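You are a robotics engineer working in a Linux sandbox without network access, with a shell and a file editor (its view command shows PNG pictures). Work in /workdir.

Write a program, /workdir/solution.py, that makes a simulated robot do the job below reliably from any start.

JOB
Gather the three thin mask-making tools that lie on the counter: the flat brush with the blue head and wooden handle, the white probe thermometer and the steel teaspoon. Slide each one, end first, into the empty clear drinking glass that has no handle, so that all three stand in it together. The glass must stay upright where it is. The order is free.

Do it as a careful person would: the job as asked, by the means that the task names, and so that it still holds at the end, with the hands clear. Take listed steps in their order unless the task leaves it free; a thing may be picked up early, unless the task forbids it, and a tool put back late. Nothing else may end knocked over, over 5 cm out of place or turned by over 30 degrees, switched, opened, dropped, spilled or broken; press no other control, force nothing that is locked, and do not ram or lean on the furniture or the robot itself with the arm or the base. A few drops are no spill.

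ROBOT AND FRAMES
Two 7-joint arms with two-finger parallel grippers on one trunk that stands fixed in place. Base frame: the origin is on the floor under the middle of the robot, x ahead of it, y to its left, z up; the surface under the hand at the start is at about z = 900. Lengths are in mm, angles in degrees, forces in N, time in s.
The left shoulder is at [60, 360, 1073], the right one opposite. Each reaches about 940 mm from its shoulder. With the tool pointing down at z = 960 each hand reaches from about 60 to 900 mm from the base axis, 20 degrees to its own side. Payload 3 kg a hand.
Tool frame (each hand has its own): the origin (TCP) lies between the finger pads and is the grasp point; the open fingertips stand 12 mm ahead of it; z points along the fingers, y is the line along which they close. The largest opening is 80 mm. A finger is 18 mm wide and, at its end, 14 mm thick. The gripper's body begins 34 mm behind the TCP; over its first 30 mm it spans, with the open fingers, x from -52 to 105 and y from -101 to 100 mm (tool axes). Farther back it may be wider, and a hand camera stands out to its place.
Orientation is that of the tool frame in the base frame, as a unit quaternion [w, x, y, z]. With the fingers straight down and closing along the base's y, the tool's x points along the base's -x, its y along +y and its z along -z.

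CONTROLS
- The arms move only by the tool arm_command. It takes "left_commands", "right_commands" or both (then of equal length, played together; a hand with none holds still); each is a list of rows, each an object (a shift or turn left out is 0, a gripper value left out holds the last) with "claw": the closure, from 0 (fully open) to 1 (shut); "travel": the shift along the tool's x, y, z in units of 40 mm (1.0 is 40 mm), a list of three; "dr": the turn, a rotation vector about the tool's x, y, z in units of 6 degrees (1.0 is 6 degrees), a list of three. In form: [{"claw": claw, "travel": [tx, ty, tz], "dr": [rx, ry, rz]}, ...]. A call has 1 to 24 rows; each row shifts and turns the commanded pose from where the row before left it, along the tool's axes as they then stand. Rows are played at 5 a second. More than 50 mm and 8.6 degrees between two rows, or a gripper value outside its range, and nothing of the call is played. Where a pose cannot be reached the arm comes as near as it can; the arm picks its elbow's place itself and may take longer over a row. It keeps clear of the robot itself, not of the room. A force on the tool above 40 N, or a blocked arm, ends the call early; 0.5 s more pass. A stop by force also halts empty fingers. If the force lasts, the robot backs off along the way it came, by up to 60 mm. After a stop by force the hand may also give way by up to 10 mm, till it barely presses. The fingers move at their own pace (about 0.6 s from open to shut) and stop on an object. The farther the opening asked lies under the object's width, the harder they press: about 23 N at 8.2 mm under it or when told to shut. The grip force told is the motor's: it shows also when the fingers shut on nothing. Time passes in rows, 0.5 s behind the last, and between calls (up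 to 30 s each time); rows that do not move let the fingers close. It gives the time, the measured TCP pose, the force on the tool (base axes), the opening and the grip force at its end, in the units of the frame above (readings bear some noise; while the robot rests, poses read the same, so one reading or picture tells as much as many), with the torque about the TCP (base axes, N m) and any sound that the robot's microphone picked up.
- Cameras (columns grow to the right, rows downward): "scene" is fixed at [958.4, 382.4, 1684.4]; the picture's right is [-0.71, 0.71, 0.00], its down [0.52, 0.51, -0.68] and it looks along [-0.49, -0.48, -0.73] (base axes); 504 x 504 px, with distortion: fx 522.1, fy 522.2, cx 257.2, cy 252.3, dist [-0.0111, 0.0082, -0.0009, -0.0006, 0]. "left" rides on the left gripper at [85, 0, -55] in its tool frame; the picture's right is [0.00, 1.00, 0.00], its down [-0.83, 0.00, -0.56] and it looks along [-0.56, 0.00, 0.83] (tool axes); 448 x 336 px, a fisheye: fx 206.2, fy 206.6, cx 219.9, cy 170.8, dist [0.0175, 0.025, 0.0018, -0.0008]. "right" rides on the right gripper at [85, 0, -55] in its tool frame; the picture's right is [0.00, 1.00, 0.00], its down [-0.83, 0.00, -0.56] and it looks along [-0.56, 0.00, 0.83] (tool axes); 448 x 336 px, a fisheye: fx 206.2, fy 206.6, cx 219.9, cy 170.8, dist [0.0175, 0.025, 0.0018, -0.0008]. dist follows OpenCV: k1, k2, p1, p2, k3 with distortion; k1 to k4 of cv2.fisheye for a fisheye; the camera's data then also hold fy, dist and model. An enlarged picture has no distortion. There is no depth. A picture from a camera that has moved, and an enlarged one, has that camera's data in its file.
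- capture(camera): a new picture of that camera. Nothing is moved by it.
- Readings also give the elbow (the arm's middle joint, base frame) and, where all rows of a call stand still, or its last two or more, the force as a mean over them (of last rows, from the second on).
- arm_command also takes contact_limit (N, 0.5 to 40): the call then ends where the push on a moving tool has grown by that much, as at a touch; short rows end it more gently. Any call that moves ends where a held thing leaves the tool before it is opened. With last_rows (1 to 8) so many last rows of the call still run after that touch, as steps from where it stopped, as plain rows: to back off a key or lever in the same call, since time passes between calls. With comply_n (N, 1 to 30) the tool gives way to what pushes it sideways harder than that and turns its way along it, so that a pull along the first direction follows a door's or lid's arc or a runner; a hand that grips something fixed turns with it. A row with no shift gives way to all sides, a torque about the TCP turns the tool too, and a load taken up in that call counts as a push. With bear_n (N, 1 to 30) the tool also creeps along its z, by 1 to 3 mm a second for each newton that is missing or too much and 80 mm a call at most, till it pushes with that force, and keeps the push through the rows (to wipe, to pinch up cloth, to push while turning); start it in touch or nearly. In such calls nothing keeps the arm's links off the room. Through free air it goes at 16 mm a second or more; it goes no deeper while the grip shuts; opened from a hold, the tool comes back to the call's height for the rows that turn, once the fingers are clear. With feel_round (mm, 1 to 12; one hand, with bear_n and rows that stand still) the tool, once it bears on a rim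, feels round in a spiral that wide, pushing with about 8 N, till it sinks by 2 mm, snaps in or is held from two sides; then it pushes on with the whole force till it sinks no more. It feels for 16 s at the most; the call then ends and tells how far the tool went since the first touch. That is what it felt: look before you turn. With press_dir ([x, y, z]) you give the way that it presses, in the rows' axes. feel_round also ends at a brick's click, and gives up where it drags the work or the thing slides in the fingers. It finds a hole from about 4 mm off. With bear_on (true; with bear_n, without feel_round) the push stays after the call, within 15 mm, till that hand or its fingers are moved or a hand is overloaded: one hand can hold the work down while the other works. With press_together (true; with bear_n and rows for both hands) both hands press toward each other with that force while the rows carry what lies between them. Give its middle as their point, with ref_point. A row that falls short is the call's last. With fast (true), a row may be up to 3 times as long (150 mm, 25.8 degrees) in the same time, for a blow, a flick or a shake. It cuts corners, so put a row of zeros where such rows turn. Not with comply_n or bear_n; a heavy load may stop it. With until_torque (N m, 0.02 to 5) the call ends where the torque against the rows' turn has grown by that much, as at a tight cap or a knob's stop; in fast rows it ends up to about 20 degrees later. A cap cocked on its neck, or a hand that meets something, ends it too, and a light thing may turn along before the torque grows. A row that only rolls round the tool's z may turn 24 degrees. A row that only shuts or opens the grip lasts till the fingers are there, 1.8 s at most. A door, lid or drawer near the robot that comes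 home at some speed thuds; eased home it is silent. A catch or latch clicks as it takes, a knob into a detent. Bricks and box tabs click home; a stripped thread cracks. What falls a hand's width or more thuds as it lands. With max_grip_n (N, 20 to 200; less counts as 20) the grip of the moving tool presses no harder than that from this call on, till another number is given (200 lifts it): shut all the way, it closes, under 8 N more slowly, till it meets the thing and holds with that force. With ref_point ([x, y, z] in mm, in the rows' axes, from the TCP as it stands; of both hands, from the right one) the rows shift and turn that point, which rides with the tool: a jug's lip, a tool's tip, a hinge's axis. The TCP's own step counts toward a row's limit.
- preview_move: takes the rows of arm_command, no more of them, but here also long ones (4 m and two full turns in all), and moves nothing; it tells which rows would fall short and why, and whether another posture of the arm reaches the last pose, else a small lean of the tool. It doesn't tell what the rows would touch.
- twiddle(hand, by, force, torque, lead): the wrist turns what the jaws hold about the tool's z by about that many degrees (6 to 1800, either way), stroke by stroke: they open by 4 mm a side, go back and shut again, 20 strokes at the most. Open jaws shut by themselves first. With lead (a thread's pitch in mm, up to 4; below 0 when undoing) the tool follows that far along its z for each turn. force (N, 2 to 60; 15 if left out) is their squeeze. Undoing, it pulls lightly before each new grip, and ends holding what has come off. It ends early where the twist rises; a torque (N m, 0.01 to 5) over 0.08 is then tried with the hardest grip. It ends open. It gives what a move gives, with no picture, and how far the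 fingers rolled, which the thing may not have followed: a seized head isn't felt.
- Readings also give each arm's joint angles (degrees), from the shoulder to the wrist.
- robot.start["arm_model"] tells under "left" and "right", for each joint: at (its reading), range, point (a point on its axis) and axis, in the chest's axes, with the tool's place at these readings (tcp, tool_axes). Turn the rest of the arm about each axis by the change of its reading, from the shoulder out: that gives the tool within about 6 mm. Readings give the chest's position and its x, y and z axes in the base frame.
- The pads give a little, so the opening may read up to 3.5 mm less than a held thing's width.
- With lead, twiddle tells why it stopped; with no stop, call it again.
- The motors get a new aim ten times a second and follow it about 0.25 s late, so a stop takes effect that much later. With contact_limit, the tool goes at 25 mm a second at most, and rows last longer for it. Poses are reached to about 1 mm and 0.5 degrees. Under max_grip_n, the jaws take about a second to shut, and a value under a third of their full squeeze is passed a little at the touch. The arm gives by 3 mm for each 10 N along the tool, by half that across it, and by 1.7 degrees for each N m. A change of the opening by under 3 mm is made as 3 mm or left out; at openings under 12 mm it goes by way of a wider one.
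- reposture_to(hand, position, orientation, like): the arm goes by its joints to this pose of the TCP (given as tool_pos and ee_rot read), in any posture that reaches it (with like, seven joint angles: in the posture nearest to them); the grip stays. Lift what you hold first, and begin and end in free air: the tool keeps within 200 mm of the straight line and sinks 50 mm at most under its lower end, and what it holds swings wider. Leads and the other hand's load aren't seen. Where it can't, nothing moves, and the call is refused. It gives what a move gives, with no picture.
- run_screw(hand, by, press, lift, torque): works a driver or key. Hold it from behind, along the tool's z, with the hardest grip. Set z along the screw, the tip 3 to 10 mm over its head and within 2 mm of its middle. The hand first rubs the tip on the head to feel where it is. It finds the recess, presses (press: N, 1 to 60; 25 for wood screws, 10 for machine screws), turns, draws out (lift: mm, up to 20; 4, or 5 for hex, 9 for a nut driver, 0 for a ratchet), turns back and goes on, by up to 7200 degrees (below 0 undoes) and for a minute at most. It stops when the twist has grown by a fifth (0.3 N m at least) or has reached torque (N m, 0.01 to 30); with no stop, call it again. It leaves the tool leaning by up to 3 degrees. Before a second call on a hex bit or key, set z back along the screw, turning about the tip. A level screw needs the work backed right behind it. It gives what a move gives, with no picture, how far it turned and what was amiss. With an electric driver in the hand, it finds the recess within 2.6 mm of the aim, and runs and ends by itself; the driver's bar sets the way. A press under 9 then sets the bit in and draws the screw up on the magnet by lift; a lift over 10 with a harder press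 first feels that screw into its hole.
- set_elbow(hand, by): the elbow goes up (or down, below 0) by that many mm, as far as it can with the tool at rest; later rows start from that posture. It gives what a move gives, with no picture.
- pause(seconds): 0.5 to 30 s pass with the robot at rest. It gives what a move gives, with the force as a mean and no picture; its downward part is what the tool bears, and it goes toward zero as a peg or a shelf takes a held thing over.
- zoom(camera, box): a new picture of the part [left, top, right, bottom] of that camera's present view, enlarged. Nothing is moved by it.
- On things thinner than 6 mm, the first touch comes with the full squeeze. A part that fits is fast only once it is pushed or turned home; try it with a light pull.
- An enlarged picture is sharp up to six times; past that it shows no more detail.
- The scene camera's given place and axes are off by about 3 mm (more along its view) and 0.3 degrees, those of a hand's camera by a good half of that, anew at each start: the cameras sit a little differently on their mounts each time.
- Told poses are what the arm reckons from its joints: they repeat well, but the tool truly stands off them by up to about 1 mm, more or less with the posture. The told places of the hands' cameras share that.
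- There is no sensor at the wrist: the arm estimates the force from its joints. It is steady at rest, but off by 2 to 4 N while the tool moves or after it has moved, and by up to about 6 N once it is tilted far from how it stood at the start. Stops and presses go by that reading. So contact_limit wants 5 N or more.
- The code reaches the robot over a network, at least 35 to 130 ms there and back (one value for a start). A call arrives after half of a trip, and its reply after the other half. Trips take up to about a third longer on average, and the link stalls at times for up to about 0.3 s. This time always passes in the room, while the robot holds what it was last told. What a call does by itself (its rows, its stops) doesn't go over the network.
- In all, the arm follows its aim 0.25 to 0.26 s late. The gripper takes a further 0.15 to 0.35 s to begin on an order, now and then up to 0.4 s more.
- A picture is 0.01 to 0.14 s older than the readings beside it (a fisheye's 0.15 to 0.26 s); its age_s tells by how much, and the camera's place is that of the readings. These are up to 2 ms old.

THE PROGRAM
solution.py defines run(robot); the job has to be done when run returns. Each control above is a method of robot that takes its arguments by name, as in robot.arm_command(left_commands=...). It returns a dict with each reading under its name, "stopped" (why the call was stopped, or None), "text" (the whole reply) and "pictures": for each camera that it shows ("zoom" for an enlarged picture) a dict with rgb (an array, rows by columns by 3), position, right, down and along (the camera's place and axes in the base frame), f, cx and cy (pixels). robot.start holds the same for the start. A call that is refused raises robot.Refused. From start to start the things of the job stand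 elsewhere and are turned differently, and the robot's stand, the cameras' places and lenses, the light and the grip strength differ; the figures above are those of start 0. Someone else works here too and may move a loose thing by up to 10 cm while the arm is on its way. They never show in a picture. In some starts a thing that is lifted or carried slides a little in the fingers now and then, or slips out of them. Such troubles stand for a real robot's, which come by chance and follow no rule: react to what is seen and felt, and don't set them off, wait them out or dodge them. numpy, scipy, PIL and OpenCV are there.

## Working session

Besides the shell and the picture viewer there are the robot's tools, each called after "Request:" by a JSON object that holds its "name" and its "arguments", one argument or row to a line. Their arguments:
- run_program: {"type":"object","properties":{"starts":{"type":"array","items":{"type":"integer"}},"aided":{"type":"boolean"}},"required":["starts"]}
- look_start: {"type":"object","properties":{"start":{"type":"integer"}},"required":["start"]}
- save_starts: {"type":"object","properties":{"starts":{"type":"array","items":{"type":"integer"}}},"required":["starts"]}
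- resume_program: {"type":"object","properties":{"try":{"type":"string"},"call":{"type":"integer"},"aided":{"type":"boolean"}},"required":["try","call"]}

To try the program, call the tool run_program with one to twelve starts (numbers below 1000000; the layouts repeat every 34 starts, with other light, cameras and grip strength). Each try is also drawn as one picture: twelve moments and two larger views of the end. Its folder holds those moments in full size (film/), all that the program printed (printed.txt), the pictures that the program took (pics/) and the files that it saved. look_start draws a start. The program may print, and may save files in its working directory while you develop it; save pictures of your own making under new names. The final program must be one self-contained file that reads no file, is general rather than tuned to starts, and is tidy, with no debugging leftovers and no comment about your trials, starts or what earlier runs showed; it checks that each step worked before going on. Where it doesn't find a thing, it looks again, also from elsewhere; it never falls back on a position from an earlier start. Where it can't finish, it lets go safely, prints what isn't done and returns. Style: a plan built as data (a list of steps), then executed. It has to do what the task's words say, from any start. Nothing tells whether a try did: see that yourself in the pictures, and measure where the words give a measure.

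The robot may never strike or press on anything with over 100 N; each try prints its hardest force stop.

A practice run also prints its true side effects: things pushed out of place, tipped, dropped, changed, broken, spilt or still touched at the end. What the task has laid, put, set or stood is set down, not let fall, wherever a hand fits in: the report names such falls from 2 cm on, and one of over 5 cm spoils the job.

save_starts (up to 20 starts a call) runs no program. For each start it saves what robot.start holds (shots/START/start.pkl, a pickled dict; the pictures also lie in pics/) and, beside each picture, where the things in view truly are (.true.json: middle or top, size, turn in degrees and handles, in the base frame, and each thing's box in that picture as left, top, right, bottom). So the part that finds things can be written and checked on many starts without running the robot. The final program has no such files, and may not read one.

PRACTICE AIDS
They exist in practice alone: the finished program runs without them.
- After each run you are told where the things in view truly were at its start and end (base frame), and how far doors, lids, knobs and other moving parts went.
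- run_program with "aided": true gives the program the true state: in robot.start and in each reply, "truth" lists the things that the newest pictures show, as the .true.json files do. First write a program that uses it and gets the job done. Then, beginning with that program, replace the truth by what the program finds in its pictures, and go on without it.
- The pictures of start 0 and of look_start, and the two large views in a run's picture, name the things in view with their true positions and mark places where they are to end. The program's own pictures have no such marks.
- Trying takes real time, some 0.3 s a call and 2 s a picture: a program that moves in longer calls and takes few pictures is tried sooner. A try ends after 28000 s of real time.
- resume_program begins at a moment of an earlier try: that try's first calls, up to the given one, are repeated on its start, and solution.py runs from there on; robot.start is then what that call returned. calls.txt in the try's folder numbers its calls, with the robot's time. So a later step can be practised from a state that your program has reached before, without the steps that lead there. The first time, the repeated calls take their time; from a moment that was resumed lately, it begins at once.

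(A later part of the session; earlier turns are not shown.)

```bash
cd /workdir; ls; wc -l src/*.py dev/*; cat src/a_base.py src/b_things.py
```

```text
dev
pics
runs
shots
solution.py
src
start0
     140 src/a_base.py
     104 src/b_things.py
     125 src/c_arm.py
      59 src/d1_camera.py
     131 src/d2_view.py
     127 src/d3_figure.py
      96 src/d4_find.py
      30 src/d5_eyes.py
     254 src/e_plan.py
      55 src/f_body.py
     268 src/g_job.py
      41 dev/base0.py
      73 dev/fake_eyes.py
      59 dev/g_try.py
      47 dev/g_try2.py
      29 dev/geo.py
   10127 dev/m_left_0.png
    9601 dev/m_left_1.png
    8289 dev/m_left_2.png
    9738 dev/m_right_0.png
    9622 dev/m_right_1.png
    8471 dev/m_right_2.png
   15928 dev/m_scene_0.png
   15880 dev/m_scene_1.png
   12598 dev/m_scene_2.png
       1 dev/mk_aided.sh
      13 dev/mm.py
      11 dev/mont.py
      74 dev/o1.txt
      71 dev/o2.txt
      13 dev/showlog.py
     995 dev/sol_aided_009.py
      14 dev/summ.py
      10 dev/t1.py
      18 dev/t10.py
      21 dev/t11.py
      15 dev/t2.py
      12 dev/t3.py
      22 dev/t4.py
       9 dev/t5.py
      17 dev/t6.py
      21 dev/t7.py
       8 dev/t8.py
       7 dev/t9.py
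      41 dev/truthlib.py
   19822 dev/v.png
    7533 dev/v0.png
    6213 dev/v1.png
   13778 dev/v2.png
      36 dev/vis.py
       6 dev/wrap.py
  150673 total
"""Stand the flat brush, the probe thermometer and the teaspoon in the drinking glass.

Lengths are in mm and angles in degrees. A pose is a 4 x 4 matrix in the base frame.
"""
from collections import Counter
from dataclasses import dataclass, field
from itertools import product

import cv2
import numpy as np
from scipy import ndimage, optimize
from scipy.spatial import cKDTree
from scipy.spatial.transform import Rotation

TOP = 900.0
UP = np.array([0.0, 0.0, 1.0])
DOWN = np.diag([-1.0, 1.0, -1.0])
SIDES = {"left": 1, "right": -1}


class Trouble(Exception):
    """A step did not work out."""


def other(side):
    return "left" if side == "right" else "right"


# ---------------------------------------------------------------- geometry

def turn(vector):
    """Rotation matrices for rotation vectors in degrees."""
    vector = np.asarray(vector, float)
    flat = Rotation.from_rotvec(vector.reshape(-1, 3), degrees=True).as_matrix()
    return flat.reshape(vector.shape + (3,))


def about(axis, angle):
    return turn(np.asarray(angle, float)[..., None] * np.eye(3)["xyz".index(axis)])


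def turn_of(matrix):
    """Rotation vectors in degrees for rotation matrices."""
    flat = Rotation.from_matrix(matrix.reshape(-1, 3, 3)).as_rotvec(degrees=True)
    return flat.reshape(matrix.shape[:-1])


def pose(rotation=np.eye(3), position=(0, 0, 0)):
    rotation, position = np.asarray(rotation, float), np.asarray(position, float)
    out = np.zeros(np.broadcast_shapes(rotation.shape[:-2], position.shape[:-1]) + (4, 4))
    out[..., :3, :3], out[..., :3, 3], out[..., 3, 3] = rotation, position, 1
    return out


def shifted(poses, shift):
    return pose(poses[..., :3, :3], poses[..., :3, 3] + shift)


def backed(poses, distance):
    """Hand poses drawn back along their fingers."""
    return shifted(poses, -distance * poses[..., :3, 2])


def place(poses, points):
    """Points given in the poses' own axes, in the base frame."""
    return points @ np.swapaxes(poses[..., :3, :3], -1, -2) + poses[..., None, :3, 3]


def length(vectors):
    return np.sqrt(np.einsum("...i,...i", vectors, vectors))


def unit(vectors):
    return vectors / np.maximum(length(vectors), 1e-9)[..., None]


def heading(vectors):
    return np.degrees(np.arctan2(vectors[..., 1], vectors[..., 0]))


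def wrapped(angle):
    return (angle + 180) % 360 - 180


def combinations(*ranges):
    return np.array(list(product(*ranges)), float)


def within(poses, goal, distance, angle):
    off = np.linalg.inv(poses) @ goal
    return (length(off[..., :3, 3]) < distance) & (length(turn_of(off[..., :3, :3])) < angle)


def circle(radius, count, height=0.0):
    angles = np.linspace(0, 2 * np.pi, count, endpoint=False)
    return np.stack([radius * np.cos(angles), radius * np.sin(angles), np.full(count, height)], -1)


def resampled(line, step):
    """Rows at even steps along a line; its first three columns give the length."""
    line = np.asarray(line, float)
    run = np.append(0, np.cumsum(length(np.diff(line[:, :3], axis=0))))
    marks = np.linspace(0, run[-1], max(2, int(run[-1] / step) + 1))
    return np.stack([np.interp(marks, run, column) for column in line.T], -1)


def balls(points, radius):
    return np.concatenate([points, np.broadcast_to(radius, points.shape[:-1])[..., None]], -1)


def swing_twist(rotation):
    """A hand's orientation as a swing away from pointing down, after a twist about the vertical."""
    along = rotation[..., 2]
    tilt = np.degrees(np.arccos(np.clip(-along[..., 2], -1, 1)))
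    swing = unit(np.cross(along, UP)) * tilt[..., None]
    return swing, heading((turn(-swing) @ rotation @ DOWN)[..., 0])


def between(first, last, share, laps=0):
    """Poses at these shares of the way; laps adds whole turns to the twist."""
    share = np.asarray(share, float)
    (swing0, twist0), (swing1, twist1) = swing_twist(first[..., :3, :3]), swing_twist(last[..., :3, :3])
    twist = twist0[..., None] + (wrapped(twist1 - twist0) + 360 * laps)[..., None] * share

    def mix(a, b):
        return a[..., None, :] + (b - a)[..., None, :] * share[:, None]

    return pose(turn(mix(swing0, swing1)) @ about("z", twist) @ DOWN, mix(first[..., :3, 3], last[..., :3, 3]))


def refined(way, step, angle):
    """The way with poses put in between, so that no step is longer than given."""
    out = [way[:1]]
    for first, last in zip(way[:-1], way[1:]):
        span = max(length(last[:3, 3] - first[:3, 3]) / step,
                   length(turn_of(first[:3, :3].T @ last[:3, :3])) / angle)
        count = max(1, int(np.ceil(span)))
        out.append(between(first, last, np.arange(1, count + 1) / count))
    return np.concatenate(out)


# ---------------------------------------------------------------- the things

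GLASS_FLOOR, GLASS_HEIGHT, GLASS_WALL = 11.0, 92.0, 2.6
GLASS_INSIDE = (32.0, 36.4)
RIM_RADIUS, RIM_HEIGHT = 37.7, 91.0


@dataclass
class Tool:
    """A tool in its own axes: x along it to the working end, z up from the counter it lies on."""
    name: str
    sections: list      # x, half width, bottom, top
    holds: list         # x of a grip, the end (+1 or -1) that then goes into the glass, how much worse than the best
    shifts: list        # x of further grips, good for moving it on the counter
    rolls: tuple        # how far the hand may lean sideways when it grips
    skews: tuple = (0,)  # how far it may be turned from square across

    def __post_init__(self):
        self.sections = np.array(self.sections, float)
        self.half = self.sections[-1, 0]
        rows = []
        for x in np.linspace(2 - self.half, self.half - 2, int(self.half / 2.5)):
            width, bottom, top = self.section(x)
            radius = max(1.7, min(width, (top - bottom) / 2, self.half - abs(x)))
            spread = max(0.0, width - radius)
            across = np.linspace(-spread, spread, 1 + int(np.ceil(spread / 4.5))) if spread > 1 else [0.0]
            rows += [(x, y, (bottom + top) / 2, radius) for y in across]
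        self.balls = np.array(rows)

    def section(self, x):
        return [np.interp(x, self.sections[:, 0], column) for column in self.sections[:, 1:].T]

    def spine(self, x):
        _, bottom, top = self.section(x)
        return np.stack([x, np.zeros_like(x), (bottom + top) / 2], -1)

    def tip(self, end):
        return self.spine(np.array(end * self.half))

    def width(self, x):
        """What the pads meet when they shut at x."""
        return 2 * self.section(x + np.linspace(-8, 8, 9))[0].max()

    def at(self, poses):
        return balls(place(poses, self.balls[:, :3]), self.balls[:, 3])


SPOON = Tool("teaspoon",
             [(-70, 2, 1.5, 3.5), (-66, 4.9, 1, 3.2), (-55, 4.7, 0, 2.3), (-40, 4.1, 2, 4.3), (-20, 3.2, 5.3, 7.6),
              (0, 2.4, 8.8, 11), (18, 1.8, 11.5, 14), (25, 3, 11, 13), (30, 7.5, 7, 12), (38, 12.5, 2, 12),
              (48, 14, 0, 11), (58, 12, 2, 11), (66, 7, 6, 10), (70, 2, 8, 10)],
             holds=[(50, -1, 0)], shifts=[-25], rolls=(0, -4, 4), skews=(0, -14, 14))
BRUSH = Tool("flat brush",
             [(-103, 2.5, 1, 9), (-100, 6.5, 0.5, 9.5), (-95, 8.5, 0.5, 9.5), (-10, 8.5, 0.5, 9.5), (20, 10.2, 0.5, 9.5),
              (45.5, 13, 0.5, 9.5), (46, 17.5, 0, 11), (61, 17.5, 0, 11), (62, 16.7, 1, 10), (103, 16.7, 1, 10)],
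             holds=[(53, -1, 0), (-50, 1, 8), (-75, 1, 8)], shifts=[-20, 10], rolls=(0, -5, 5))
THERMOMETER = Tool("probe thermometer",
                   [(-98, 9, 2, 13), (-95, 12, 0, 15), (-26, 12, 0, 15), (-23.2, 9, 2, 13), (-23, 5.5, 2, 13),
                    (-11.2, 3.5, 4, 11), (-11, 1.75, 5.7, 9.3), (98, 1.75, 5.7, 9.3)],
                   holds=[(-60, 1, 0), (-42, 1, 1), (-80, 1, 1), (30, -1, 12), (55, -1, 13)], shifts=[5],
                   rolls=(0, -6, 6, -11, 11))
TOOLS = {tool.name: tool for tool in (SPOON, BRUSH, THERMOMETER)}


def glass_inside(height):
    return np.interp(height, (GLASS_FLOOR, GLASS_HEIGHT), GLASS_INSIDE)


def wall_gap(tool_balls):
    """Least distance from the glass's wall; the balls are given from the middle of its foot."""
    radius, height = np.hypot(tool_balls[..., 0], tool_balls[..., 1]), tool_balls[..., 2]
    inward = glass_inside(height) - radius
    over_rim = np.hypot(np.maximum(np.abs(inward + GLASS_WALL / 2) - GLASS_WALL / 2, 0), height - GLASS_HEIGHT)
    return (np.where(height < GLASS_HEIGHT, inward, over_rim) - tool_balls[..., 3]).min(-1)


NOTHING = np.zeros((0, 4))
GLASS_BALLS = np.concatenate([balls(circle(RIM_RADIUS, 40, RIM_HEIGHT - 1), 2.0)]
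                             + [balls(circle(glass_inside(z) - 5, 14, z), 9.0) for z in (12, 30, 48, 64, 79)])
JUG_HANDLE = resampled([(64, 0, 191), (102, 0, 190), (102, 0, 117), (56, 0, 87)], 9)
JUG_BALLS = np.concatenate([balls(np.outer((25, 60, 95, 130, 165), UP), 61.0), balls(circle(61, 28, 217), 7.0),
                            balls(circle(50, 18, 198), 13.0), balls(JUG_HANDLE, 11.0)])
LID_BALLS = np.concatenate([balls(circle(57, 22, 11), 13.0), balls(circle(36, 10, 13), 13.0), [(0, 0, 27, 24)]])


@dataclass
class World:
    """What the robot knows of the counter."""
    glass: np.ndarray = None                        # the middle of its foot
    lying: dict = field(default_factory=dict)       # tool's name: pose on the counter
    standing: dict = field(default_factory=dict)    # tool's name: pose in the glass
    clutter: np.ndarray = field(default_factory=NOTHING.copy)  # balls that cover everything else
    idle_arm: dict = field(default_factory=dict)    # working side: balls that cover the other arm
    edge: float = 0.0                               # x of the counter's front edge

    def obstacles(self, side, tool=None):
        """Balls that cover all that this side's arm must not touch when it works with this tool."""
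        parts = [self.clutter, self.idle_arm.get(side, NOTHING)]
        parts += [TOOLS[name].at(at) for name, at in {**self.lying, **self.standing}.items() if TOOLS[name] is not tool]
        if self.glass is not None:
            parts.append(GLASS_BALLS + np.append(self.glass, 0))
        return np.concatenate(parts)
```

```bash
cd /workdir; cat src/c_arm.py src/d1_camera.py src/d2_view.py
```

```text
# ---------------------------------------------------------------- the arm's model

ELBOW, STRETCHED = 3, 28.0
CAMERA = pose(about("y", -34.4), (85, 0, -55))
FINGER_BOXES = [((-9, 0, -6), (9, 14, 12)), ((-10, 4, -20), (10, 22, -6)), ((-11, 10, -35), (11, 26, -18))]
HAND_BOXES = [((-20, -102, -125), (20, 102, -34)), ((-53, -17, -84), (-27, 17, -45)),
              ((75, -16, -84), (109, 16, -50)), ((20, -12, -98), (80, 12, -68)),
              ((-46, -90, -150), (46, 90, -108)), ((-48, -48, -265), (48, 48, -108))]
HAND_BALLS = np.array([(0, -55, -65, 70), (0, 55, -65, 70), (0, -40, -10, 35), (0, 40, -10, 35), (80, 0, -70, 40),
                       (0, 0, -140, 80), (0, 0, -220, 70)], float)
HAND_CORNERS = np.array([corner for box in HAND_BOXES for corner in product(*zip(*box))], float)


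def hand_gap(hands, opening, obstacles):
    """Least distance from the hand, at each of these poses, to obstacle balls."""
    flat = hands.reshape(-1, 4, 4).astype(np.float32)
    gaps = np.full(len(flat), 99.0, np.float32)
    middles = flat[:, :3, 3] - 100 * flat[:, :3, 2]
    side = np.array([0, opening / 2, 0])
    boxes = np.array([np.array(box) + side for box in FINGER_BOXES] + HAND_BOXES, np.float32)
    for lo in range(0, len(flat), 512):
        part = slice(lo, lo + 512)
        near = length(obstacles[:, :3].astype(np.float32) - middles[part, None]) < 225 + obstacles[:, 3]
        which, ball = np.nonzero(near)
        which += lo
        local = np.einsum("ni,nij->nj", obstacles[ball, :3].astype(np.float32) - flat[which, :3, 3], flat[which, :3, :3])
        local[:, 1] = np.abs(local[:, 1])
        least = np.full(len(local), 999, np.float32)
        for low, high in boxes:
            least = np.minimum(least, length(np.maximum(np.maximum(low - local, local - high), 0)))
        np.minimum.at(gaps, which, least - obstacles[ball, 3].astype(np.float32))
    return gaps.reshape(hands.shape[:-2])


def hand_height(hands):
    """How far the hand's body is above the counter."""
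    return (hands[..., 2, :3] @ HAND_CORNERS.T).min(-1) + hands[..., 2, 3] - TOP


def ball_gap(these, those):
    """Least distance between each set of balls in these and the balls in those."""
    flat = these.reshape((-1,) + these.shape[-2:]).astype(np.float32)
    gaps = np.full(len(flat), 99.0)
    if len(flat) == 0:
        return gaps.reshape(these.shape[:-2])
    reach = those[:, 3:] + flat[..., 3].max() + 60
    near = (those[:, :3] > flat[..., :3].min((0, 1)) - reach) & (those[:, :3] < flat[..., :3].max((0, 1)) + reach)
    those = those[near.all(1)]
    for radius in np.unique(np.ceil(those[:, 3])):
        tree = cKDTree(those[np.ceil(those[:, 3]) == radius, :3])
        apart = tree.query(flat[..., :3], distance_upper_bound=radius + flat[..., 3].max() + 60)[0]
        gaps = np.minimum(gaps, (apart - flat[..., 3]).min(1) - radius)
    return gaps.reshape(these.shape[:-2])


class ArmModel:
    """The joints of one arm, worked out for many postures at once."""

    def __init__(self, start, side):
        model = start["arm_model"][side]
        chest = pose(np.array(start["chest axes"]).T, start["chest position"])
        self.rest = np.array(model["at"], float)
        self.low, self.high = np.array(model["range"], float).T
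        self.low[ELBOW] = STRETCHED
        self.points = place(chest, np.array(model["point"], float))
        self.axes = unit(np.array(model["axis"], float) @ chest[:3, :3].T)
        self.hand = chest @ pose(np.array(model["tool_axes"]).T, model["tcp"])
        self.cross = np.swapaxes(np.cross(self.axes[:, None], np.eye(3)), 1, 2)
        self.shoulder = self.points[0]

    def forward(self, joints):
        """The hand's poses, and the places and axes of the joints."""
        angles = np.radians(joints - self.rest)[..., None, None]
        turns = np.eye(3) + np.sin(angles) * self.cross + (1 - np.cos(angles)) * (self.cross @ self.cross)
        rotation, point = np.eye(3), self.points[0]
        points, axes = np.empty((2,) + joints.shape + (3,))
        for i, following in enumerate([*self.points[1:], self.hand[:3, 3]]):
            rotation = rotation @ turns[..., i, :, :]
            points[..., i, :], axes[..., i, :] = point, rotation @ self.axes[i]
            point = point + rotation @ (following - self.points[i])
        return pose(rotation @ self.hand[:3, :3], point), points, axes

    def follow(self, joints, ways):
        """Joint angles along each way, and by how much each way is missed at the worst."""
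        joints = np.broadcast_to(joints, (len(ways), 7)).copy()
        track, miss = [], np.zeros(len(ways))
        for goal in np.swapaxes(ways, 0, 1):
            for attempt in range(3):
                hand, points, axes = self.forward(joints)
                twist = np.cross(np.swapaxes(hand[:, :3, :3], 1, 2), np.swapaxes(goal[:, :3, :3], 1, 2)).sum(1) / 2
                error = np.concatenate([goal[:, :3, 3] - hand[:, :3, 3], 250 * twist], 1)
                jacobian = np.concatenate([np.cross(axes, hand[:, None, :3, 3] - points), 250 * axes], 2)
                square = np.swapaxes(jacobian, 1, 2) @ jacobian + 100 * np.eye(6)
                change = np.degrees(jacobian @ np.linalg.solve(square, error[..., None]))[..., 0]
                joints = np.clip(joints + np.clip(change, -25, 25), self.low, self.high)
            miss = np.maximum(miss, length(error))
            track.append(joints)
        return np.stack(track, 1), miss

    def slack(self, joints):
        """How far the joints are from their ends."""
        return np.minimum(joints - self.low, self.high - joints).min(-1)

    def reach(self, ways):
        """Like follow, but setting out for each way from an easy posture that faces it."""
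        ends = ways[:, -1]
        facing = heading(ends[:, :3, 3] - 150 * ends[:, :3, 2] - self.shoulder)
        joints = np.tile([0.0, 10, 0, 100, 0, 70, (self.low[6] + self.high[6]) / 2], (len(ways), 1))
        joints[:, 0] = facing * np.sign(self.axes[0, 2])
        lead_in = between(self.forward(joints)[0], ways[:, 0], np.arange(1, 9) / 8)
        return self.follow(self.follow(joints, lead_in)[0][:, -1], ways)

    def links(self, joints):
        """Balls that cover the arm from the elbow to the wrist."""
        points = self.forward(joints)[1]
        shares = np.linspace(0, 1, 6)[:, None]
        centres = points[..., [ELBOW], :] * (1 - shares) + points[..., [ELBOW + 1], :] * shares
        return balls(centres, np.array([90.0, 75, 70, 75, 80, 90]))

    def cover(self, joints):
        """Balls that cover the arm and its hand."""
        hand = self.forward(joints)[0]
        return np.concatenate([self.links(joints), balls(place(hand, HAND_BALLS[:, :3]), HAND_BALLS[:, 3])])


# ---------------------------------------------------------------- cameras

CAMERAS = ("scene", *SIDES)


def project(picture, points):
    """Pixels (column, row) of points in a picture; points behind the camera land far outside."""
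    axes = np.array([picture["right"], picture["down"], picture["along"]], np.float32)
    x, y, z = np.moveaxis((points - picture["position"]).astype(np.float32) @ axes.T, -1, 0)
    if picture.get("model") == "fisheye":
        off_axis = np.hypot(x, y) + 1e-6
        angle = np.arctan2(off_axis, z)
        scale = angle * np.polyval([*picture["dist"][::-1], 1], np.minimum(angle, 1.6) ** 2) / off_axis
    else:
        scale = 1 / np.maximum(z, 1e-3)
        if "dist" in picture:
            scale = scale * np.polyval([*picture["dist"][1::-1], 1], np.minimum((x * x + y * y) * scale ** 2, 1))
    return np.stack([picture["cx"] + picture["f"] * x * scale,
                     picture["cy"] + picture.get("fy", picture["f"]) * y * scale], -1).astype(np.float32)


def aimed(position, target):
    """The hand's pose that puts its camera at a position, looking at a target."""
    along = unit(np.asarray(target) - position)
    rotation = about("z", heading(along)) @ about("y", -np.degrees(np.arccos(-along[2]))) @ DOWN
    return pose(rotation, position) @ np.linalg.inv(CAMERA)


class Cameras:
    """Takes enlarged pictures of places on the counter."""

    def __init__(self, body, arms):
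        self.body, self.arms = body, arms
        self.lenses = body.robot.start["pictures"]

    def robot_shape(self):
        return {side: (self.body.hand(side), self.body.opening(side), arm.links(self.body.joints(side)))
                for side, arm in self.arms.items()}

    def shoot(self, camera, centre, radius):
        """A view of a ball round this centre, as far as the camera has it in sight; None where it has not."""
        lens = dict(self.lenses[camera])
        if camera in SIDES:
            mount = self.body.hand(camera) @ CAMERA
            lens.update(position=mount[:3, 3], right=mount[:3, 1], down=-mount[:3, 0], along=mount[:3, 2])
        size = np.array(lens["rgb"].shape[1::-1])
        half = min(lens["f"] * np.arctan(radius / length(centre - lens["position"])), 0.45 * size.min())
        middle = project(lens, centre)
        if (middle < -0.6 * half).any() or (middle > size + 0.6 * half).any():
            return None
        middle = np.clip(middle, half + 1, size - half - 1)
        box = [int(value) for value in (*(middle - half), *(middle + half))]
        return View(camera, self.body.call("zoom", camera=camera, box=box)["pictures"]["zoom"], self.robot_shape(), centre)

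    def views(self, cameras, centres, radius):
        shots = (self.shoot(camera, np.asarray(centre, float), radius) for camera in cameras for centre in centres)
        return [view for view in shots if view is not None]


# ---------------------------------------------------------------- what a picture shows

EDGE_BINS = 8
# Ranges of log(red / green), log(blue / green) and log brightness against the counter's,
# and the width of the surroundings from which a spot of the colour stands out.
COLOURS = {"wood": ((0.13, 0.40), (-0.60, -0.23), (-1.5, 0.2), 150),
           "blue": ((-0.42, -0.07), (0.17, 0.70), (-1.8, 0.0), 120),
           "red": ((0.33, 2.00), (-0.25, 0.10), (-1.8, 0.2), 40),
           "yellow": ((-0.06, 0.09), (-0.60, -0.25), (-0.7, 0.3), 300),
           "display": ((-0.20, -0.04), (-0.20, -0.02), (-1.6, 0.2), 60),
           "steel": ((-0.06, 0.07), (-0.22, 0.04), (-1.6, -0.3), 70),
           "grey": ((-0.08, 0.10), (-0.28, 0.08), (-4.0, 2.0), 0),
           "glint": (None, None, None, 70),
           "black": ((-0.10, 0.10), (-0.12, 0.12), (-4.0, -0.85), 300),
           "pale": ((-0.05, 0.06), (-0.10, 0.06), (-0.55, 1.0), 60),
           "counter": ((-0.06, 0.07), (-0.11, 0.07), (-0.85, 1.0), 0)}


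def blurred(image, sigma):
    return cv2.GaussianBlur(image, (0, 0), sigma)


def robot_depth(picture, shape, stride):
    """How far off the robot is along the ray of every few pixels; infinite where it is not in the way."""
    rows, columns = (np.arange(stride / 2, size + stride / 2, stride) for size in picture["rgb"].shape[:2])
    x, y = np.meshgrid((columns - picture["cx"]) / picture["f"], (rows - picture["cy"]) / picture["f"])
    rays = unit(np.stack([x, y, np.ones_like(x)], -1) @ np.array([picture["right"], picture["down"], picture["along"]]))
    depth = np.full(x.shape, np.inf)
    for hand, opening, links in shape.values():
        eye, local = (picture["position"] - hand[:3, 3]) @ hand[:3, :3], rays @ hand[:3, :3] + 1e-9
        fingers = [(np.array(box) + [0, opening / 2, 0]) * [1, sign, 1] for box in FINGER_BOXES for sign in (1, -1)]
        for box in fingers + HAND_BOXES:
            first, second = ((np.array(corner) - eye) / local for corner in box)
            enters, leaves = np.minimum(first, second).max(-1), np.maximum(first, second).min(-1)
            depth = np.where((0 < enters) & (enters < leaves), np.minimum(depth, enters), depth)
        for *centre, radius in links:
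            offset = np.array(centre) - picture["position"]
            along = rays @ offset
            depth = np.where((along > 0) & (offset @ offset - along ** 2 < radius ** 2), np.minimum(depth, along), depth)
    return depth


class View:
    """An enlarged picture, worked up into edges and colours that a figure can be held against."""
    STRIDE = 4

    def __init__(self, camera, picture, robot_shape, target):
        self.camera = camera
        self.picture = dict(picture, position=np.array(picture["position"], float))
        self.scale = picture["f"] / length(target - self.picture["position"])    # pixels to the mm
        self.hidden_beyond = robot_depth(self.picture, robot_shape, self.STRIDE)
        logs = np.log(blurred(picture["rgb"].astype(np.float32), 0.8) + 10)
        self.tones = np.dstack([logs[..., [0, 2]] - logs[..., [1]], logs.mean(-1)])
        bright = self.tones[..., 2] >= np.percentile(self.tones[..., 2], 60)
        grey = bright & (np.abs(self.tones[..., :2]).max(-1) < 0.2)
        self.tones -= np.median(self.tones[grey if grey.any() else bright], axis=0)
        self.edge_gaps = self.find_edges(blurred(logs, 0.6))
        self.maps = {}

    @staticmethod
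    def find_edges(logs):
        """For faint, plain and strong edges, and for each direction: how many pixels off the nearest one is."""
        dx, dy = (cv2.Sobel(logs, cv2.CV_32F, *order) / 8 for order in ((1, 0), (0, 1)))
        channel = np.hypot(dx, dy).argmax(-1)[..., None]
        dx, dy = (np.take_along_axis(part, channel, -1)[..., 0] for part in (dx, dy))
        direction = np.arctan2(dx, -dy) / np.pi * EDGE_BINS
        faint = float(np.clip(4 * np.percentile(np.hypot(dx, dy), 35), 0.008, 0.02))
        gaps = []
        for level in (faint, 0.035, 0.07):
            edges = cv2.Canny((4000 * dx).astype(np.int16), (4000 * dy).astype(np.int16), 2800 * level, 5600 * level, L2gradient=True) > 0
            offs = (np.abs((direction - i + EDGE_BINS / 2) % EDGE_BINS - EDGE_BINS / 2) for i in range(EDGE_BINS))
            gaps.append([cv2.distanceTransform((~(edges & (off < 1))).astype(np.uint8), cv2.DIST_L2, 3) for off in offs])
        return np.minimum(np.array(gaps), 999)

    def edges(self, tolerance):
        """For each direction: how much nearer to an edge each pixel is than those round it."""
        if tolerance not in self.maps:
            reach = max(2.0, tolerance * self.scale)
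            near = np.clip(1 - self.edge_gaps / reach, 0, 1).mean(0)
            size = (int(8 * reach) | 1,) * 2
            self.maps[tolerance] = np.array([layer - 0.8 * cv2.blur(layer, size) for layer in near])
        return self.maps[tolerance]

    def amount(self, colour):
        """How much of this colour there is at each pixel; glint is the play of light and dark on bright metal."""
        if colour == "glint":
            light, sigma = self.tones[..., 2], max(1.2, 1.2 * self.scale)
            return np.clip(blurred(np.abs(light - blurred(light, sigma)), sigma) / 0.09, 0, 1) * self.amount("grey")
        low, high = np.array(COLOURS[colour][:3], np.float32).T
        inside = np.minimum(self.tones - low, high - self.tones) / np.float32([0.05, 0.07, 0.2])
        return np.clip(inside + 0.5, 0, 1).prod(-1)

    def spots(self, colour, tolerance):
        """How much more of this colour there is at each pixel than round it."""
        if (colour, tolerance) not in self.maps:
            amount = self.amount(colour)
            round_it = cv2.blur(amount, (int(COLOURS[colour][3] * self.scale) | 1,) * 2)
            self.maps[colour, tolerance] = blurred(amount, max(0.5, tolerance * self.scale / 3)) - round_it
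        return self.maps[colour, tolerance]

    def locate(self, points):
        """The rows and columns of points, and whether the picture shows them."""
        return self.index(project(self.picture, points), length(points - self.picture["position"]))

    def index(self, pixels, distance):
        height, width = self.tones.shape[:2]
        inside = np.clip(pixels, 0, np.float32([width - 1, height - 1]))
        columns, rows = np.moveaxis(np.rint(inside).astype(np.int32), -1, 0)
        shown = (inside == pixels).all(-1) & (distance < self.hidden_beyond[rows // self.STRIDE, columns // self.STRIDE] + 3)
        return rows, columns, shown

    def match(self, figure, poses, tolerance):
        """How well the figure at these poses agrees with the picture, and how much of it is shown."""
        eye = self.picture["position"]
        nodes = place(poses, figure.nodes(np.einsum("ni,nij->nj", eye - poses[:, :3, 3], poses[:, :3, :3])))
        pixels, distance = project(self.picture, nodes), length(nodes - eye)
        first, second = figure.links
        span = pixels[:, second] - pixels[:, first]
        rows, columns, shown = self.index(pixels[:, first] + span / 2, distance[:, first])
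        direction = np.rint(np.arctan2(span[..., 1], span[..., 0]) / np.pi * EDGE_BINS).astype(np.int32) % EDGE_BINS
        weights = figure.weights * np.minimum(length(span) * distance[:, first] / self.picture["f"], figure.lengths)
        whole = 0.8 * weights.clip(0).sum(1, keepdims=True) + 0.2 * figure.weights.clip(0) @ figure.lengths
        weights = shown * weights / whole
        weights *= 1 - sum(max(share, 0) for _, _, share in figure.patches)
        agreement, coverage = (weights * self.edges(tolerance)[direction, rows, columns]).sum(1), weights.clip(0).sum(1)
        for colour, points, share in figure.patches:
            rows, columns, shown = self.locate(place(poses, points))
            agreement += share * (shown * self.spots(colour, tolerance)[rows, columns]).mean(1)
            coverage += max(share, 0) * shown.mean(1)
        return agreement, coverage
```

```bash
cd /workdir; cat src/d3_figure.py src/d4_find.py src/d5_eyes.py
```

```text
# ---------------------------------------------------------------- what the things look like

def ring(radius, height, count=36):
    points = circle(radius, count, height)
    return np.concatenate([points, points[:1]])


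def patch(xs, ys, z):
    return np.array(list(product(xs, ys, [z])), float)


class Figure:
    """A body along an axis, with lines drawn on it and patches of colour.

    The body's sections have middles and two half axes each; roundness 1 makes them ellipses, 0 rectangles.
    Lines come with their weights (below 0 where no edge should run), and patches as a colour, points and their share in the whole match.
    """

    def __init__(self, axis, middles, half_axes, roundness, weights, lines=(), patches=()):
        self.axis, self.middles, self.half_axes, self.roundness = np.array(axis, float), middles, half_axes, roundness
        self.drawn = np.concatenate([line for line, _ in lines] + [np.zeros((0, 3))])
        self.patches = patches
        runs = [np.broadcast_to(weights, len(middles))] * 2 + [np.full(len(line), weight) for line, weight in lines]
        ends = np.cumsum([len(run) for run in runs]) - 1
        first = np.setdiff1d(np.arange(ends[-1]), ends)
        self.links, self.weights = (first, first + 1), np.concatenate(runs)[first]
        face_on = self.nodes(1e4 * unit(np.cross(self.axis, half_axes[0, len(middles) // 2]))[None])[0]
        self.lengths = length(face_on[first + 1] - face_on[first])

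    def nodes(self, eyes):
        """The outline as seen from these places, then the drawn lines."""
        across = np.cross(self.axis, eyes)
        reach = np.einsum("ni,aki->nak", unit(across), self.half_axes)
        size = (np.abs(reach) ** (1 + self.roundness)).sum(1, keepdims=True) ** (1 / (1 + self.roundness)) + 1e-6
        offsets = np.einsum("nak,aki->nki", np.sign(reach) * (np.abs(reach) / size) ** self.roundness, self.half_axes)
        drawn = np.broadcast_to(self.drawn, (len(eyes),) + self.drawn.shape)
        return np.concatenate([self.middles + offsets, self.middles - offsets, drawn], 1)


def tool_figure(tool, stress, lines, patches):
    """The outline of a tool counts by stress, a table of x and weight."""
    x, width, bottom, top = tool.sections.T
    profile = np.stack([x, width, (top - bottom) / 2, (top + bottom) / 2], -1)
    caps = profile[[0, -1]] * [1, 0, 0, 1]
    x, width, thickness, height = resampled([caps[0], *profile, caps[1]], 5.5).T
    half_axes = np.array([np.outer(width, [0, 1, 0]), np.outer(thickness, UP)])
    return Figure((1, 0, 0), np.stack([x, 0 * x, height], -1), half_axes, 0.55, np.interp(x, *zip(*stress)),
                  [(resampled(line, 5.5), weight) for line, weight in lines], patches)


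def vessel_figure(foot, mouth, weight, lines, patches=()):
    """An upright round vessel; foot and mouth are a radius and a height each."""
    radii, heights = np.linspace(foot, mouth, 10).T
    half_axes = np.array([np.outer(radii, axis) for axis in np.eye(3)[:2]])
    return Figure(UP, np.outer(heights, UP), half_axes, 1, weight, lines, patches)


BOWL = ring(1, 0, 24) * [-22, 14, 0] + [48, 0, 11]
FIGURES = {
    SPOON.name: tool_figure(SPOON, [(-65, 1.5), (-30, 1), (22, 1), (28, 0.4)], [(BOWL, 1.3), ([(-105, 0, 2), (-77, 0, 2)], -3)], [
        ("glint", np.concatenate([(BOWL[::2] - BOWL.mean(0)) * size + BOWL.mean(0) - 2 * UP for size in (0.4, 0.8)]), 0.2),
        ("glint", BOWL[3:-3] + 6 * unit(BOWL[3:-3] - BOWL.mean(0)) - 2 * UP, -0.12),
        ("steel", np.concatenate([patch((36, 60), (-5, 5), 7), patch((44, 52), (-9, -3, 3, 9), 7)]), 0.08),
        ("steel", np.concatenate([SPOON.spine(np.linspace(-64, -10, 6)) + [0, y, 0] for y in (-2.5, 2.5)]), 0.12)]),
    BRUSH.name: tool_figure(BRUSH, [(0, 1)], [([(46, -13, 7), (46, 13, 7)], 1.5)], [
        ("blue", patch((51, 65, 80, 97), (-12, 0, 12), 6), 0.25),
        ("wood", np.concatenate([patch(np.linspace(-85, 40, 10), (-4, 4), 5), patch([-100], [0], 5)]), 0.25)]),
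    THERMOMETER.name: tool_figure(THERMOMETER, [(0, 1)], [([(-23, -6, 9), (-23, 6, 9)], 1.5), ([(105, 0, 7), (133, 0, 7)], -2)], [
        ("red", patch((-20, -17, -14), (-1.5, 1.5), 8), 0.22),
        ("display", patch((-68, -57, -46), (-3, 3), 15), 0.05)])}
GLASS_FIGURE = vessel_figure((34.5, 4), (38.8, 90), 0.35, [(ring(RIM_RADIUS, RIM_HEIGHT), 1)])
JUG_FIGURE = vessel_figure((53, 45), (63, 218), 0.6, [(ring(63, 220), 1)],
                           [("yellow", circle(30, 8, 70), 0.3), ("black", circle(35, 8, 18), 0.1)])
HANDLE_FIGURE = vessel_figure((53, 45), (63, 218), 0, [(JUG_HANDLE + [0, y, 0], 1) for y in (-5, 5)])
LID_FIGURE = vessel_figure((17, 25), (17, 44), 0.3, [(ring(68, 15), 1)],
                           [("black", np.concatenate([circle(52, 12, 17), circle(25, 6, 22)]), 0.5)])


def agreement(views, figure, poses, tolerance):
    """How well the figure at each pose agrees with all views, and how much of it they show, in whole views."""
    total = np.zeros((2, len(poses)))
    for view, first in product(views, range(0, len(poses), 1000)):
        total[:, first:first + 1000] += view.match(figure, poses[first:first + 1000], tolerance)
    return total


def support(views, figure, poses, tolerance):
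    """Evidence for each pose: what is shown and agrees counts for it, what is shown and does not, against."""
    agreed, shown = agreement(views, figure, poses, tolerance)
    return agreed - 0.15 * shown


def quality(views, figure, at, tolerance=4):
    """From 0 to 1: how well the views bear out one pose."""
    agreed, shown = agreement(views, figure, at[None], tolerance)[:, 0]
    return agreed / max(shown, 0.6)


def climb(score, start, spread, tolerances):
    """The parameters near start that score best, found with ever smaller tolerances."""
    draws = np.random.default_rng(0)
    best, scatter = np.array(start, float), np.diag(np.square(spread, dtype=float))
    for tolerance in tolerances:
        tries = np.vstack([best, draws.multivariate_normal(best, scatter, 40 * len(best))])
        elite = tries[np.argsort(-score(tries, tolerance))[:4 * len(best)]]
        best, scatter = elite[:len(best)].mean(0), 0.3 * scatter + 0.9 * np.cov(elite.T)
    return best


def peaks(values, places, count, apart):
    """The places with the highest values, no two nearer than apart."""
    values, found = values.astype(float), []
    while len(found) < count and values.max() > -np.inf:
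        found.append(places[values.argmax()])
        values[length(places - found[-1]) < apart] = -np.inf
    return found


def fit(views, figure, posed, candidates, spread, doubt=lambda parameters: 0, keep=3):
    """The figure's best pose. Posed makes poses of parameters, and doubt tells how unlikely those are."""
    def score(parameters, tolerance):
        return support(views, figure, posed(parameters), tolerance) - doubt(parameters)

    starts = peaks(score(candidates, 9), candidates / spread, keep, 3)
    ends = np.array([climb(score, start * spread, spread, (9, 6, 6, 4, 4, 3, 3)) for start in starts])
    return posed(ends)[score(ends, 4).argmax()]

# ---------------------------------------------------------------- finding things

SURE = 0.27
MARKS = {SPOON.name: ("glint", 48, 25), BRUSH.name: ("blue", 75, 8), THERMOMETER.name: ("red", -17, 8)}


def on_counter(parameters):
    """Poses on the counter for rows of x, y and, if given, a turn."""
    x, y, *yaw = parameters.T
    return pose(about("z", yaw[0] if yaw else 0), np.stack([x, y, np.full_like(x, TOP)], -1))


def spots_round(centre, reach, step):
    return combinations(*(np.arange(middle - half, middle + half + 1, step) for middle, half in zip(centre, reach)))


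def find_round(views, figure, centre, reach):
    """The pose of a round thing that stands within reach of the centre."""
    return fit(views, figure, on_counter, spots_round(centre, reach, 9), (4, 4), keep=3 if max(reach) > 20 else 1)


def find_lying(views, tool, centre, reach, expected=None):
    """The pose of a tool that lies near the centre: its most telling part is sought first, then the way that it points."""
    colour, x, count = MARKS[tool.name]
    spots = spots_round(centre, reach, 4)
    strength = np.zeros(len(spots))
    for view in views:
        rows, columns, shown = view.locate(np.insert(spots, 2, TOP + 8, 1))
        strength += shown * view.spots(colour, 9)[rows, columns]
    candidates = [(*spot, yaw) for spot in peaks(strength, spots, count, 14) for yaw in range(0, 360, 4)]
    if expected is not None:
        candidates.append((*place(expected, [[x, 0, 0]])[0, :2], heading(expected[:3, 0])))
    return fit(views, FIGURES[tool.name], lambda rows: on_counter(rows) @ pose(position=(-x, 0, 0)), np.array(candidates), (4, 4, 3), keep=6)


def find_standing(views, tool, glass, end):
    """The pose of a tool that stands in the glass on this end, by where its axis meets the floor and the mouth."""
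    def posed(rows):
        foot = np.insert(rows[:, :2], 2, GLASS_FLOOR + 1 + rows[:, 5], 1)
        axis = unit(np.insert(rows[:, 2:4], 2, GLASS_HEIGHT, 1) - foot)
        lean = turn(unit(np.cross(UP, axis)) * np.degrees(np.arccos(axis[:, 2:])))
        rotation = lean @ about("z", rows[:, 4]) @ about("y", 90 * end)
        return pose(rotation, glass + foot - rotation @ np.array([end * tool.half, 0, 6]))

    def doubt(rows):
        outside = np.maximum(length(rows[:, :2]) - 30, 0) + np.maximum(length(rows[:, 2:4]) - 35, 0)
        return 0.01 * outside ** 2 + 0.001 * rows[:, 5] ** 2

    feet = np.concatenate([circle(0, 1), circle(14, 6), circle(27, 13)])[:, :2]
    mouths = np.concatenate([circle(10, 6), circle(22, 16), circle(31, 30)])[:, :2]
    candidates = np.array([(*foot, *mouth, spin, 0) for foot, mouth, spin in product(feet, mouths, (0, 120, 240))])
    return fit(views, FIGURES[tool.name], posed, candidates, (5, 5, 3, 3, 35, 2), doubt, keep=5)


def find_held(views, grip, hand):
    """The pose of a tool in the fingers: it may have slid or swung between the pads, but little else."""
    loose = 7 if grip.tool is SPOON else 2
    usual = np.array([10, 1.5, 5, loose, 12, loose])

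    def posed(rows):
        return hand @ pose(turn(rows[:, 3:]), rows[:, :3]) @ np.linalg.inv(grip.hand)

    candidates = combinations(range(-28, 29, 7), [0], (-7, 0, 7), [0], range(-45, 46, 3), [0])
    return fit(views, FIGURES[grip.tool.name], posed, candidates, (3, 1, 2, loose / 2, 2, loose / 2),
               lambda rows: 0.03 * np.log1p(((rows / usual) ** 2).sum(1)) + 0.01 * (rows[:, 1] / usual[1]) ** 2)


def seen_as(views, colour, points):
    """Of each point: in how many views it has this colour, thin lines aside, and in how many it is shown."""
    counts = np.zeros((2,) + points.shape[:-1])
    for view in views:
        rows, columns, shown = view.locate(points)
        size = int(7 * view.scale) | 1
        has = cv2.morphologyEx((view.amount(colour) > 0.5).astype(np.uint8), cv2.MORPH_OPEN, np.ones((3, 3)))
        counts += shown & (cv2.morphologyEx(has, cv2.MORPH_CLOSE, np.ones((size, size)))[rows, columns] > 0), shown
    return counts


def find_edge(views):
    """The x of the counter's front edge."""
    xs = np.arange(400, 700, 3.0)
    pale, shown = seen_as(views, "pale", combinations(xs, range(-450, 451, 25), [TOP]).reshape(len(xs), -1, 3)).sum(-1)
    return xs[np.cumsum(shown - 2 * pale).argmax()]


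def find_clutter(views, edge, known):
    """Balls that cover whatever else stands on the counter: it fills the room that no view shows the bare counter through."""
    step = 14.0
    axes = np.arange(edge + 20, edge + 560, step), np.arange(-700, 701, step), TOP + np.arange(step / 2, 220, step)
    points = combinations(*axes).reshape(*map(len, axes), 3)
    bare, shown = seen_as(views, "counter", points)
    filled = np.logical_and.accumulate(bare == 0, -1) & (shown[..., :1] > 0)
    filled &= (cKDTree(known[:, :2]).query(points[:, :, :1, :2])[0] > 22)
    surface = filled & ~ndimage.binary_erosion(filled, border_value=1)
    return balls(points[surface], 0.7 * step)


class Eyes:
    """Keeps the world up to date from pictures."""

    def __init__(self, cameras, world):
        self.cameras, self.world = cameras, world
        self.errors = {camera: np.zeros(3) for camera in CAMERAS}   # by how much each camera misplaces the glass
        self.gathered = []                                          # the views of the survey at hand
        self.ends = {}                                              # tool's name: the end that it was put in with

    def corrected(self, views):
        for view in views:
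            view.picture["position"] = view.picture["position"] - self.errors[view.camera]
        return views

    def compare_cameras(self, views, glass):
        """Place the glass by all cameras, trusting the hands' most, and note how far each is off."""
        sightings = {}
        for camera in CAMERAS:
            own = [view for view in views if view.camera == camera]
            seen = find_round(own, GLASS_FIGURE, glass[:2], (18, 18))
            if quality(own, GLASS_FIGURE, seen) > SURE:
                sightings[camera] = seen[:3, 3]
        if not sightings:
            raise Trouble("the glass is not to be seen")
        self.world.glass = np.average(list(sightings.values()), 0, [1 if camera in SIDES else 0.1 for camera in sightings])
        self.errors.update(left=np.zeros(3), right=np.zeros(3))
        self.errors.update({camera: seen - self.world.glass for camera, seen in sightings.items()})
        self.corrected(views)
```

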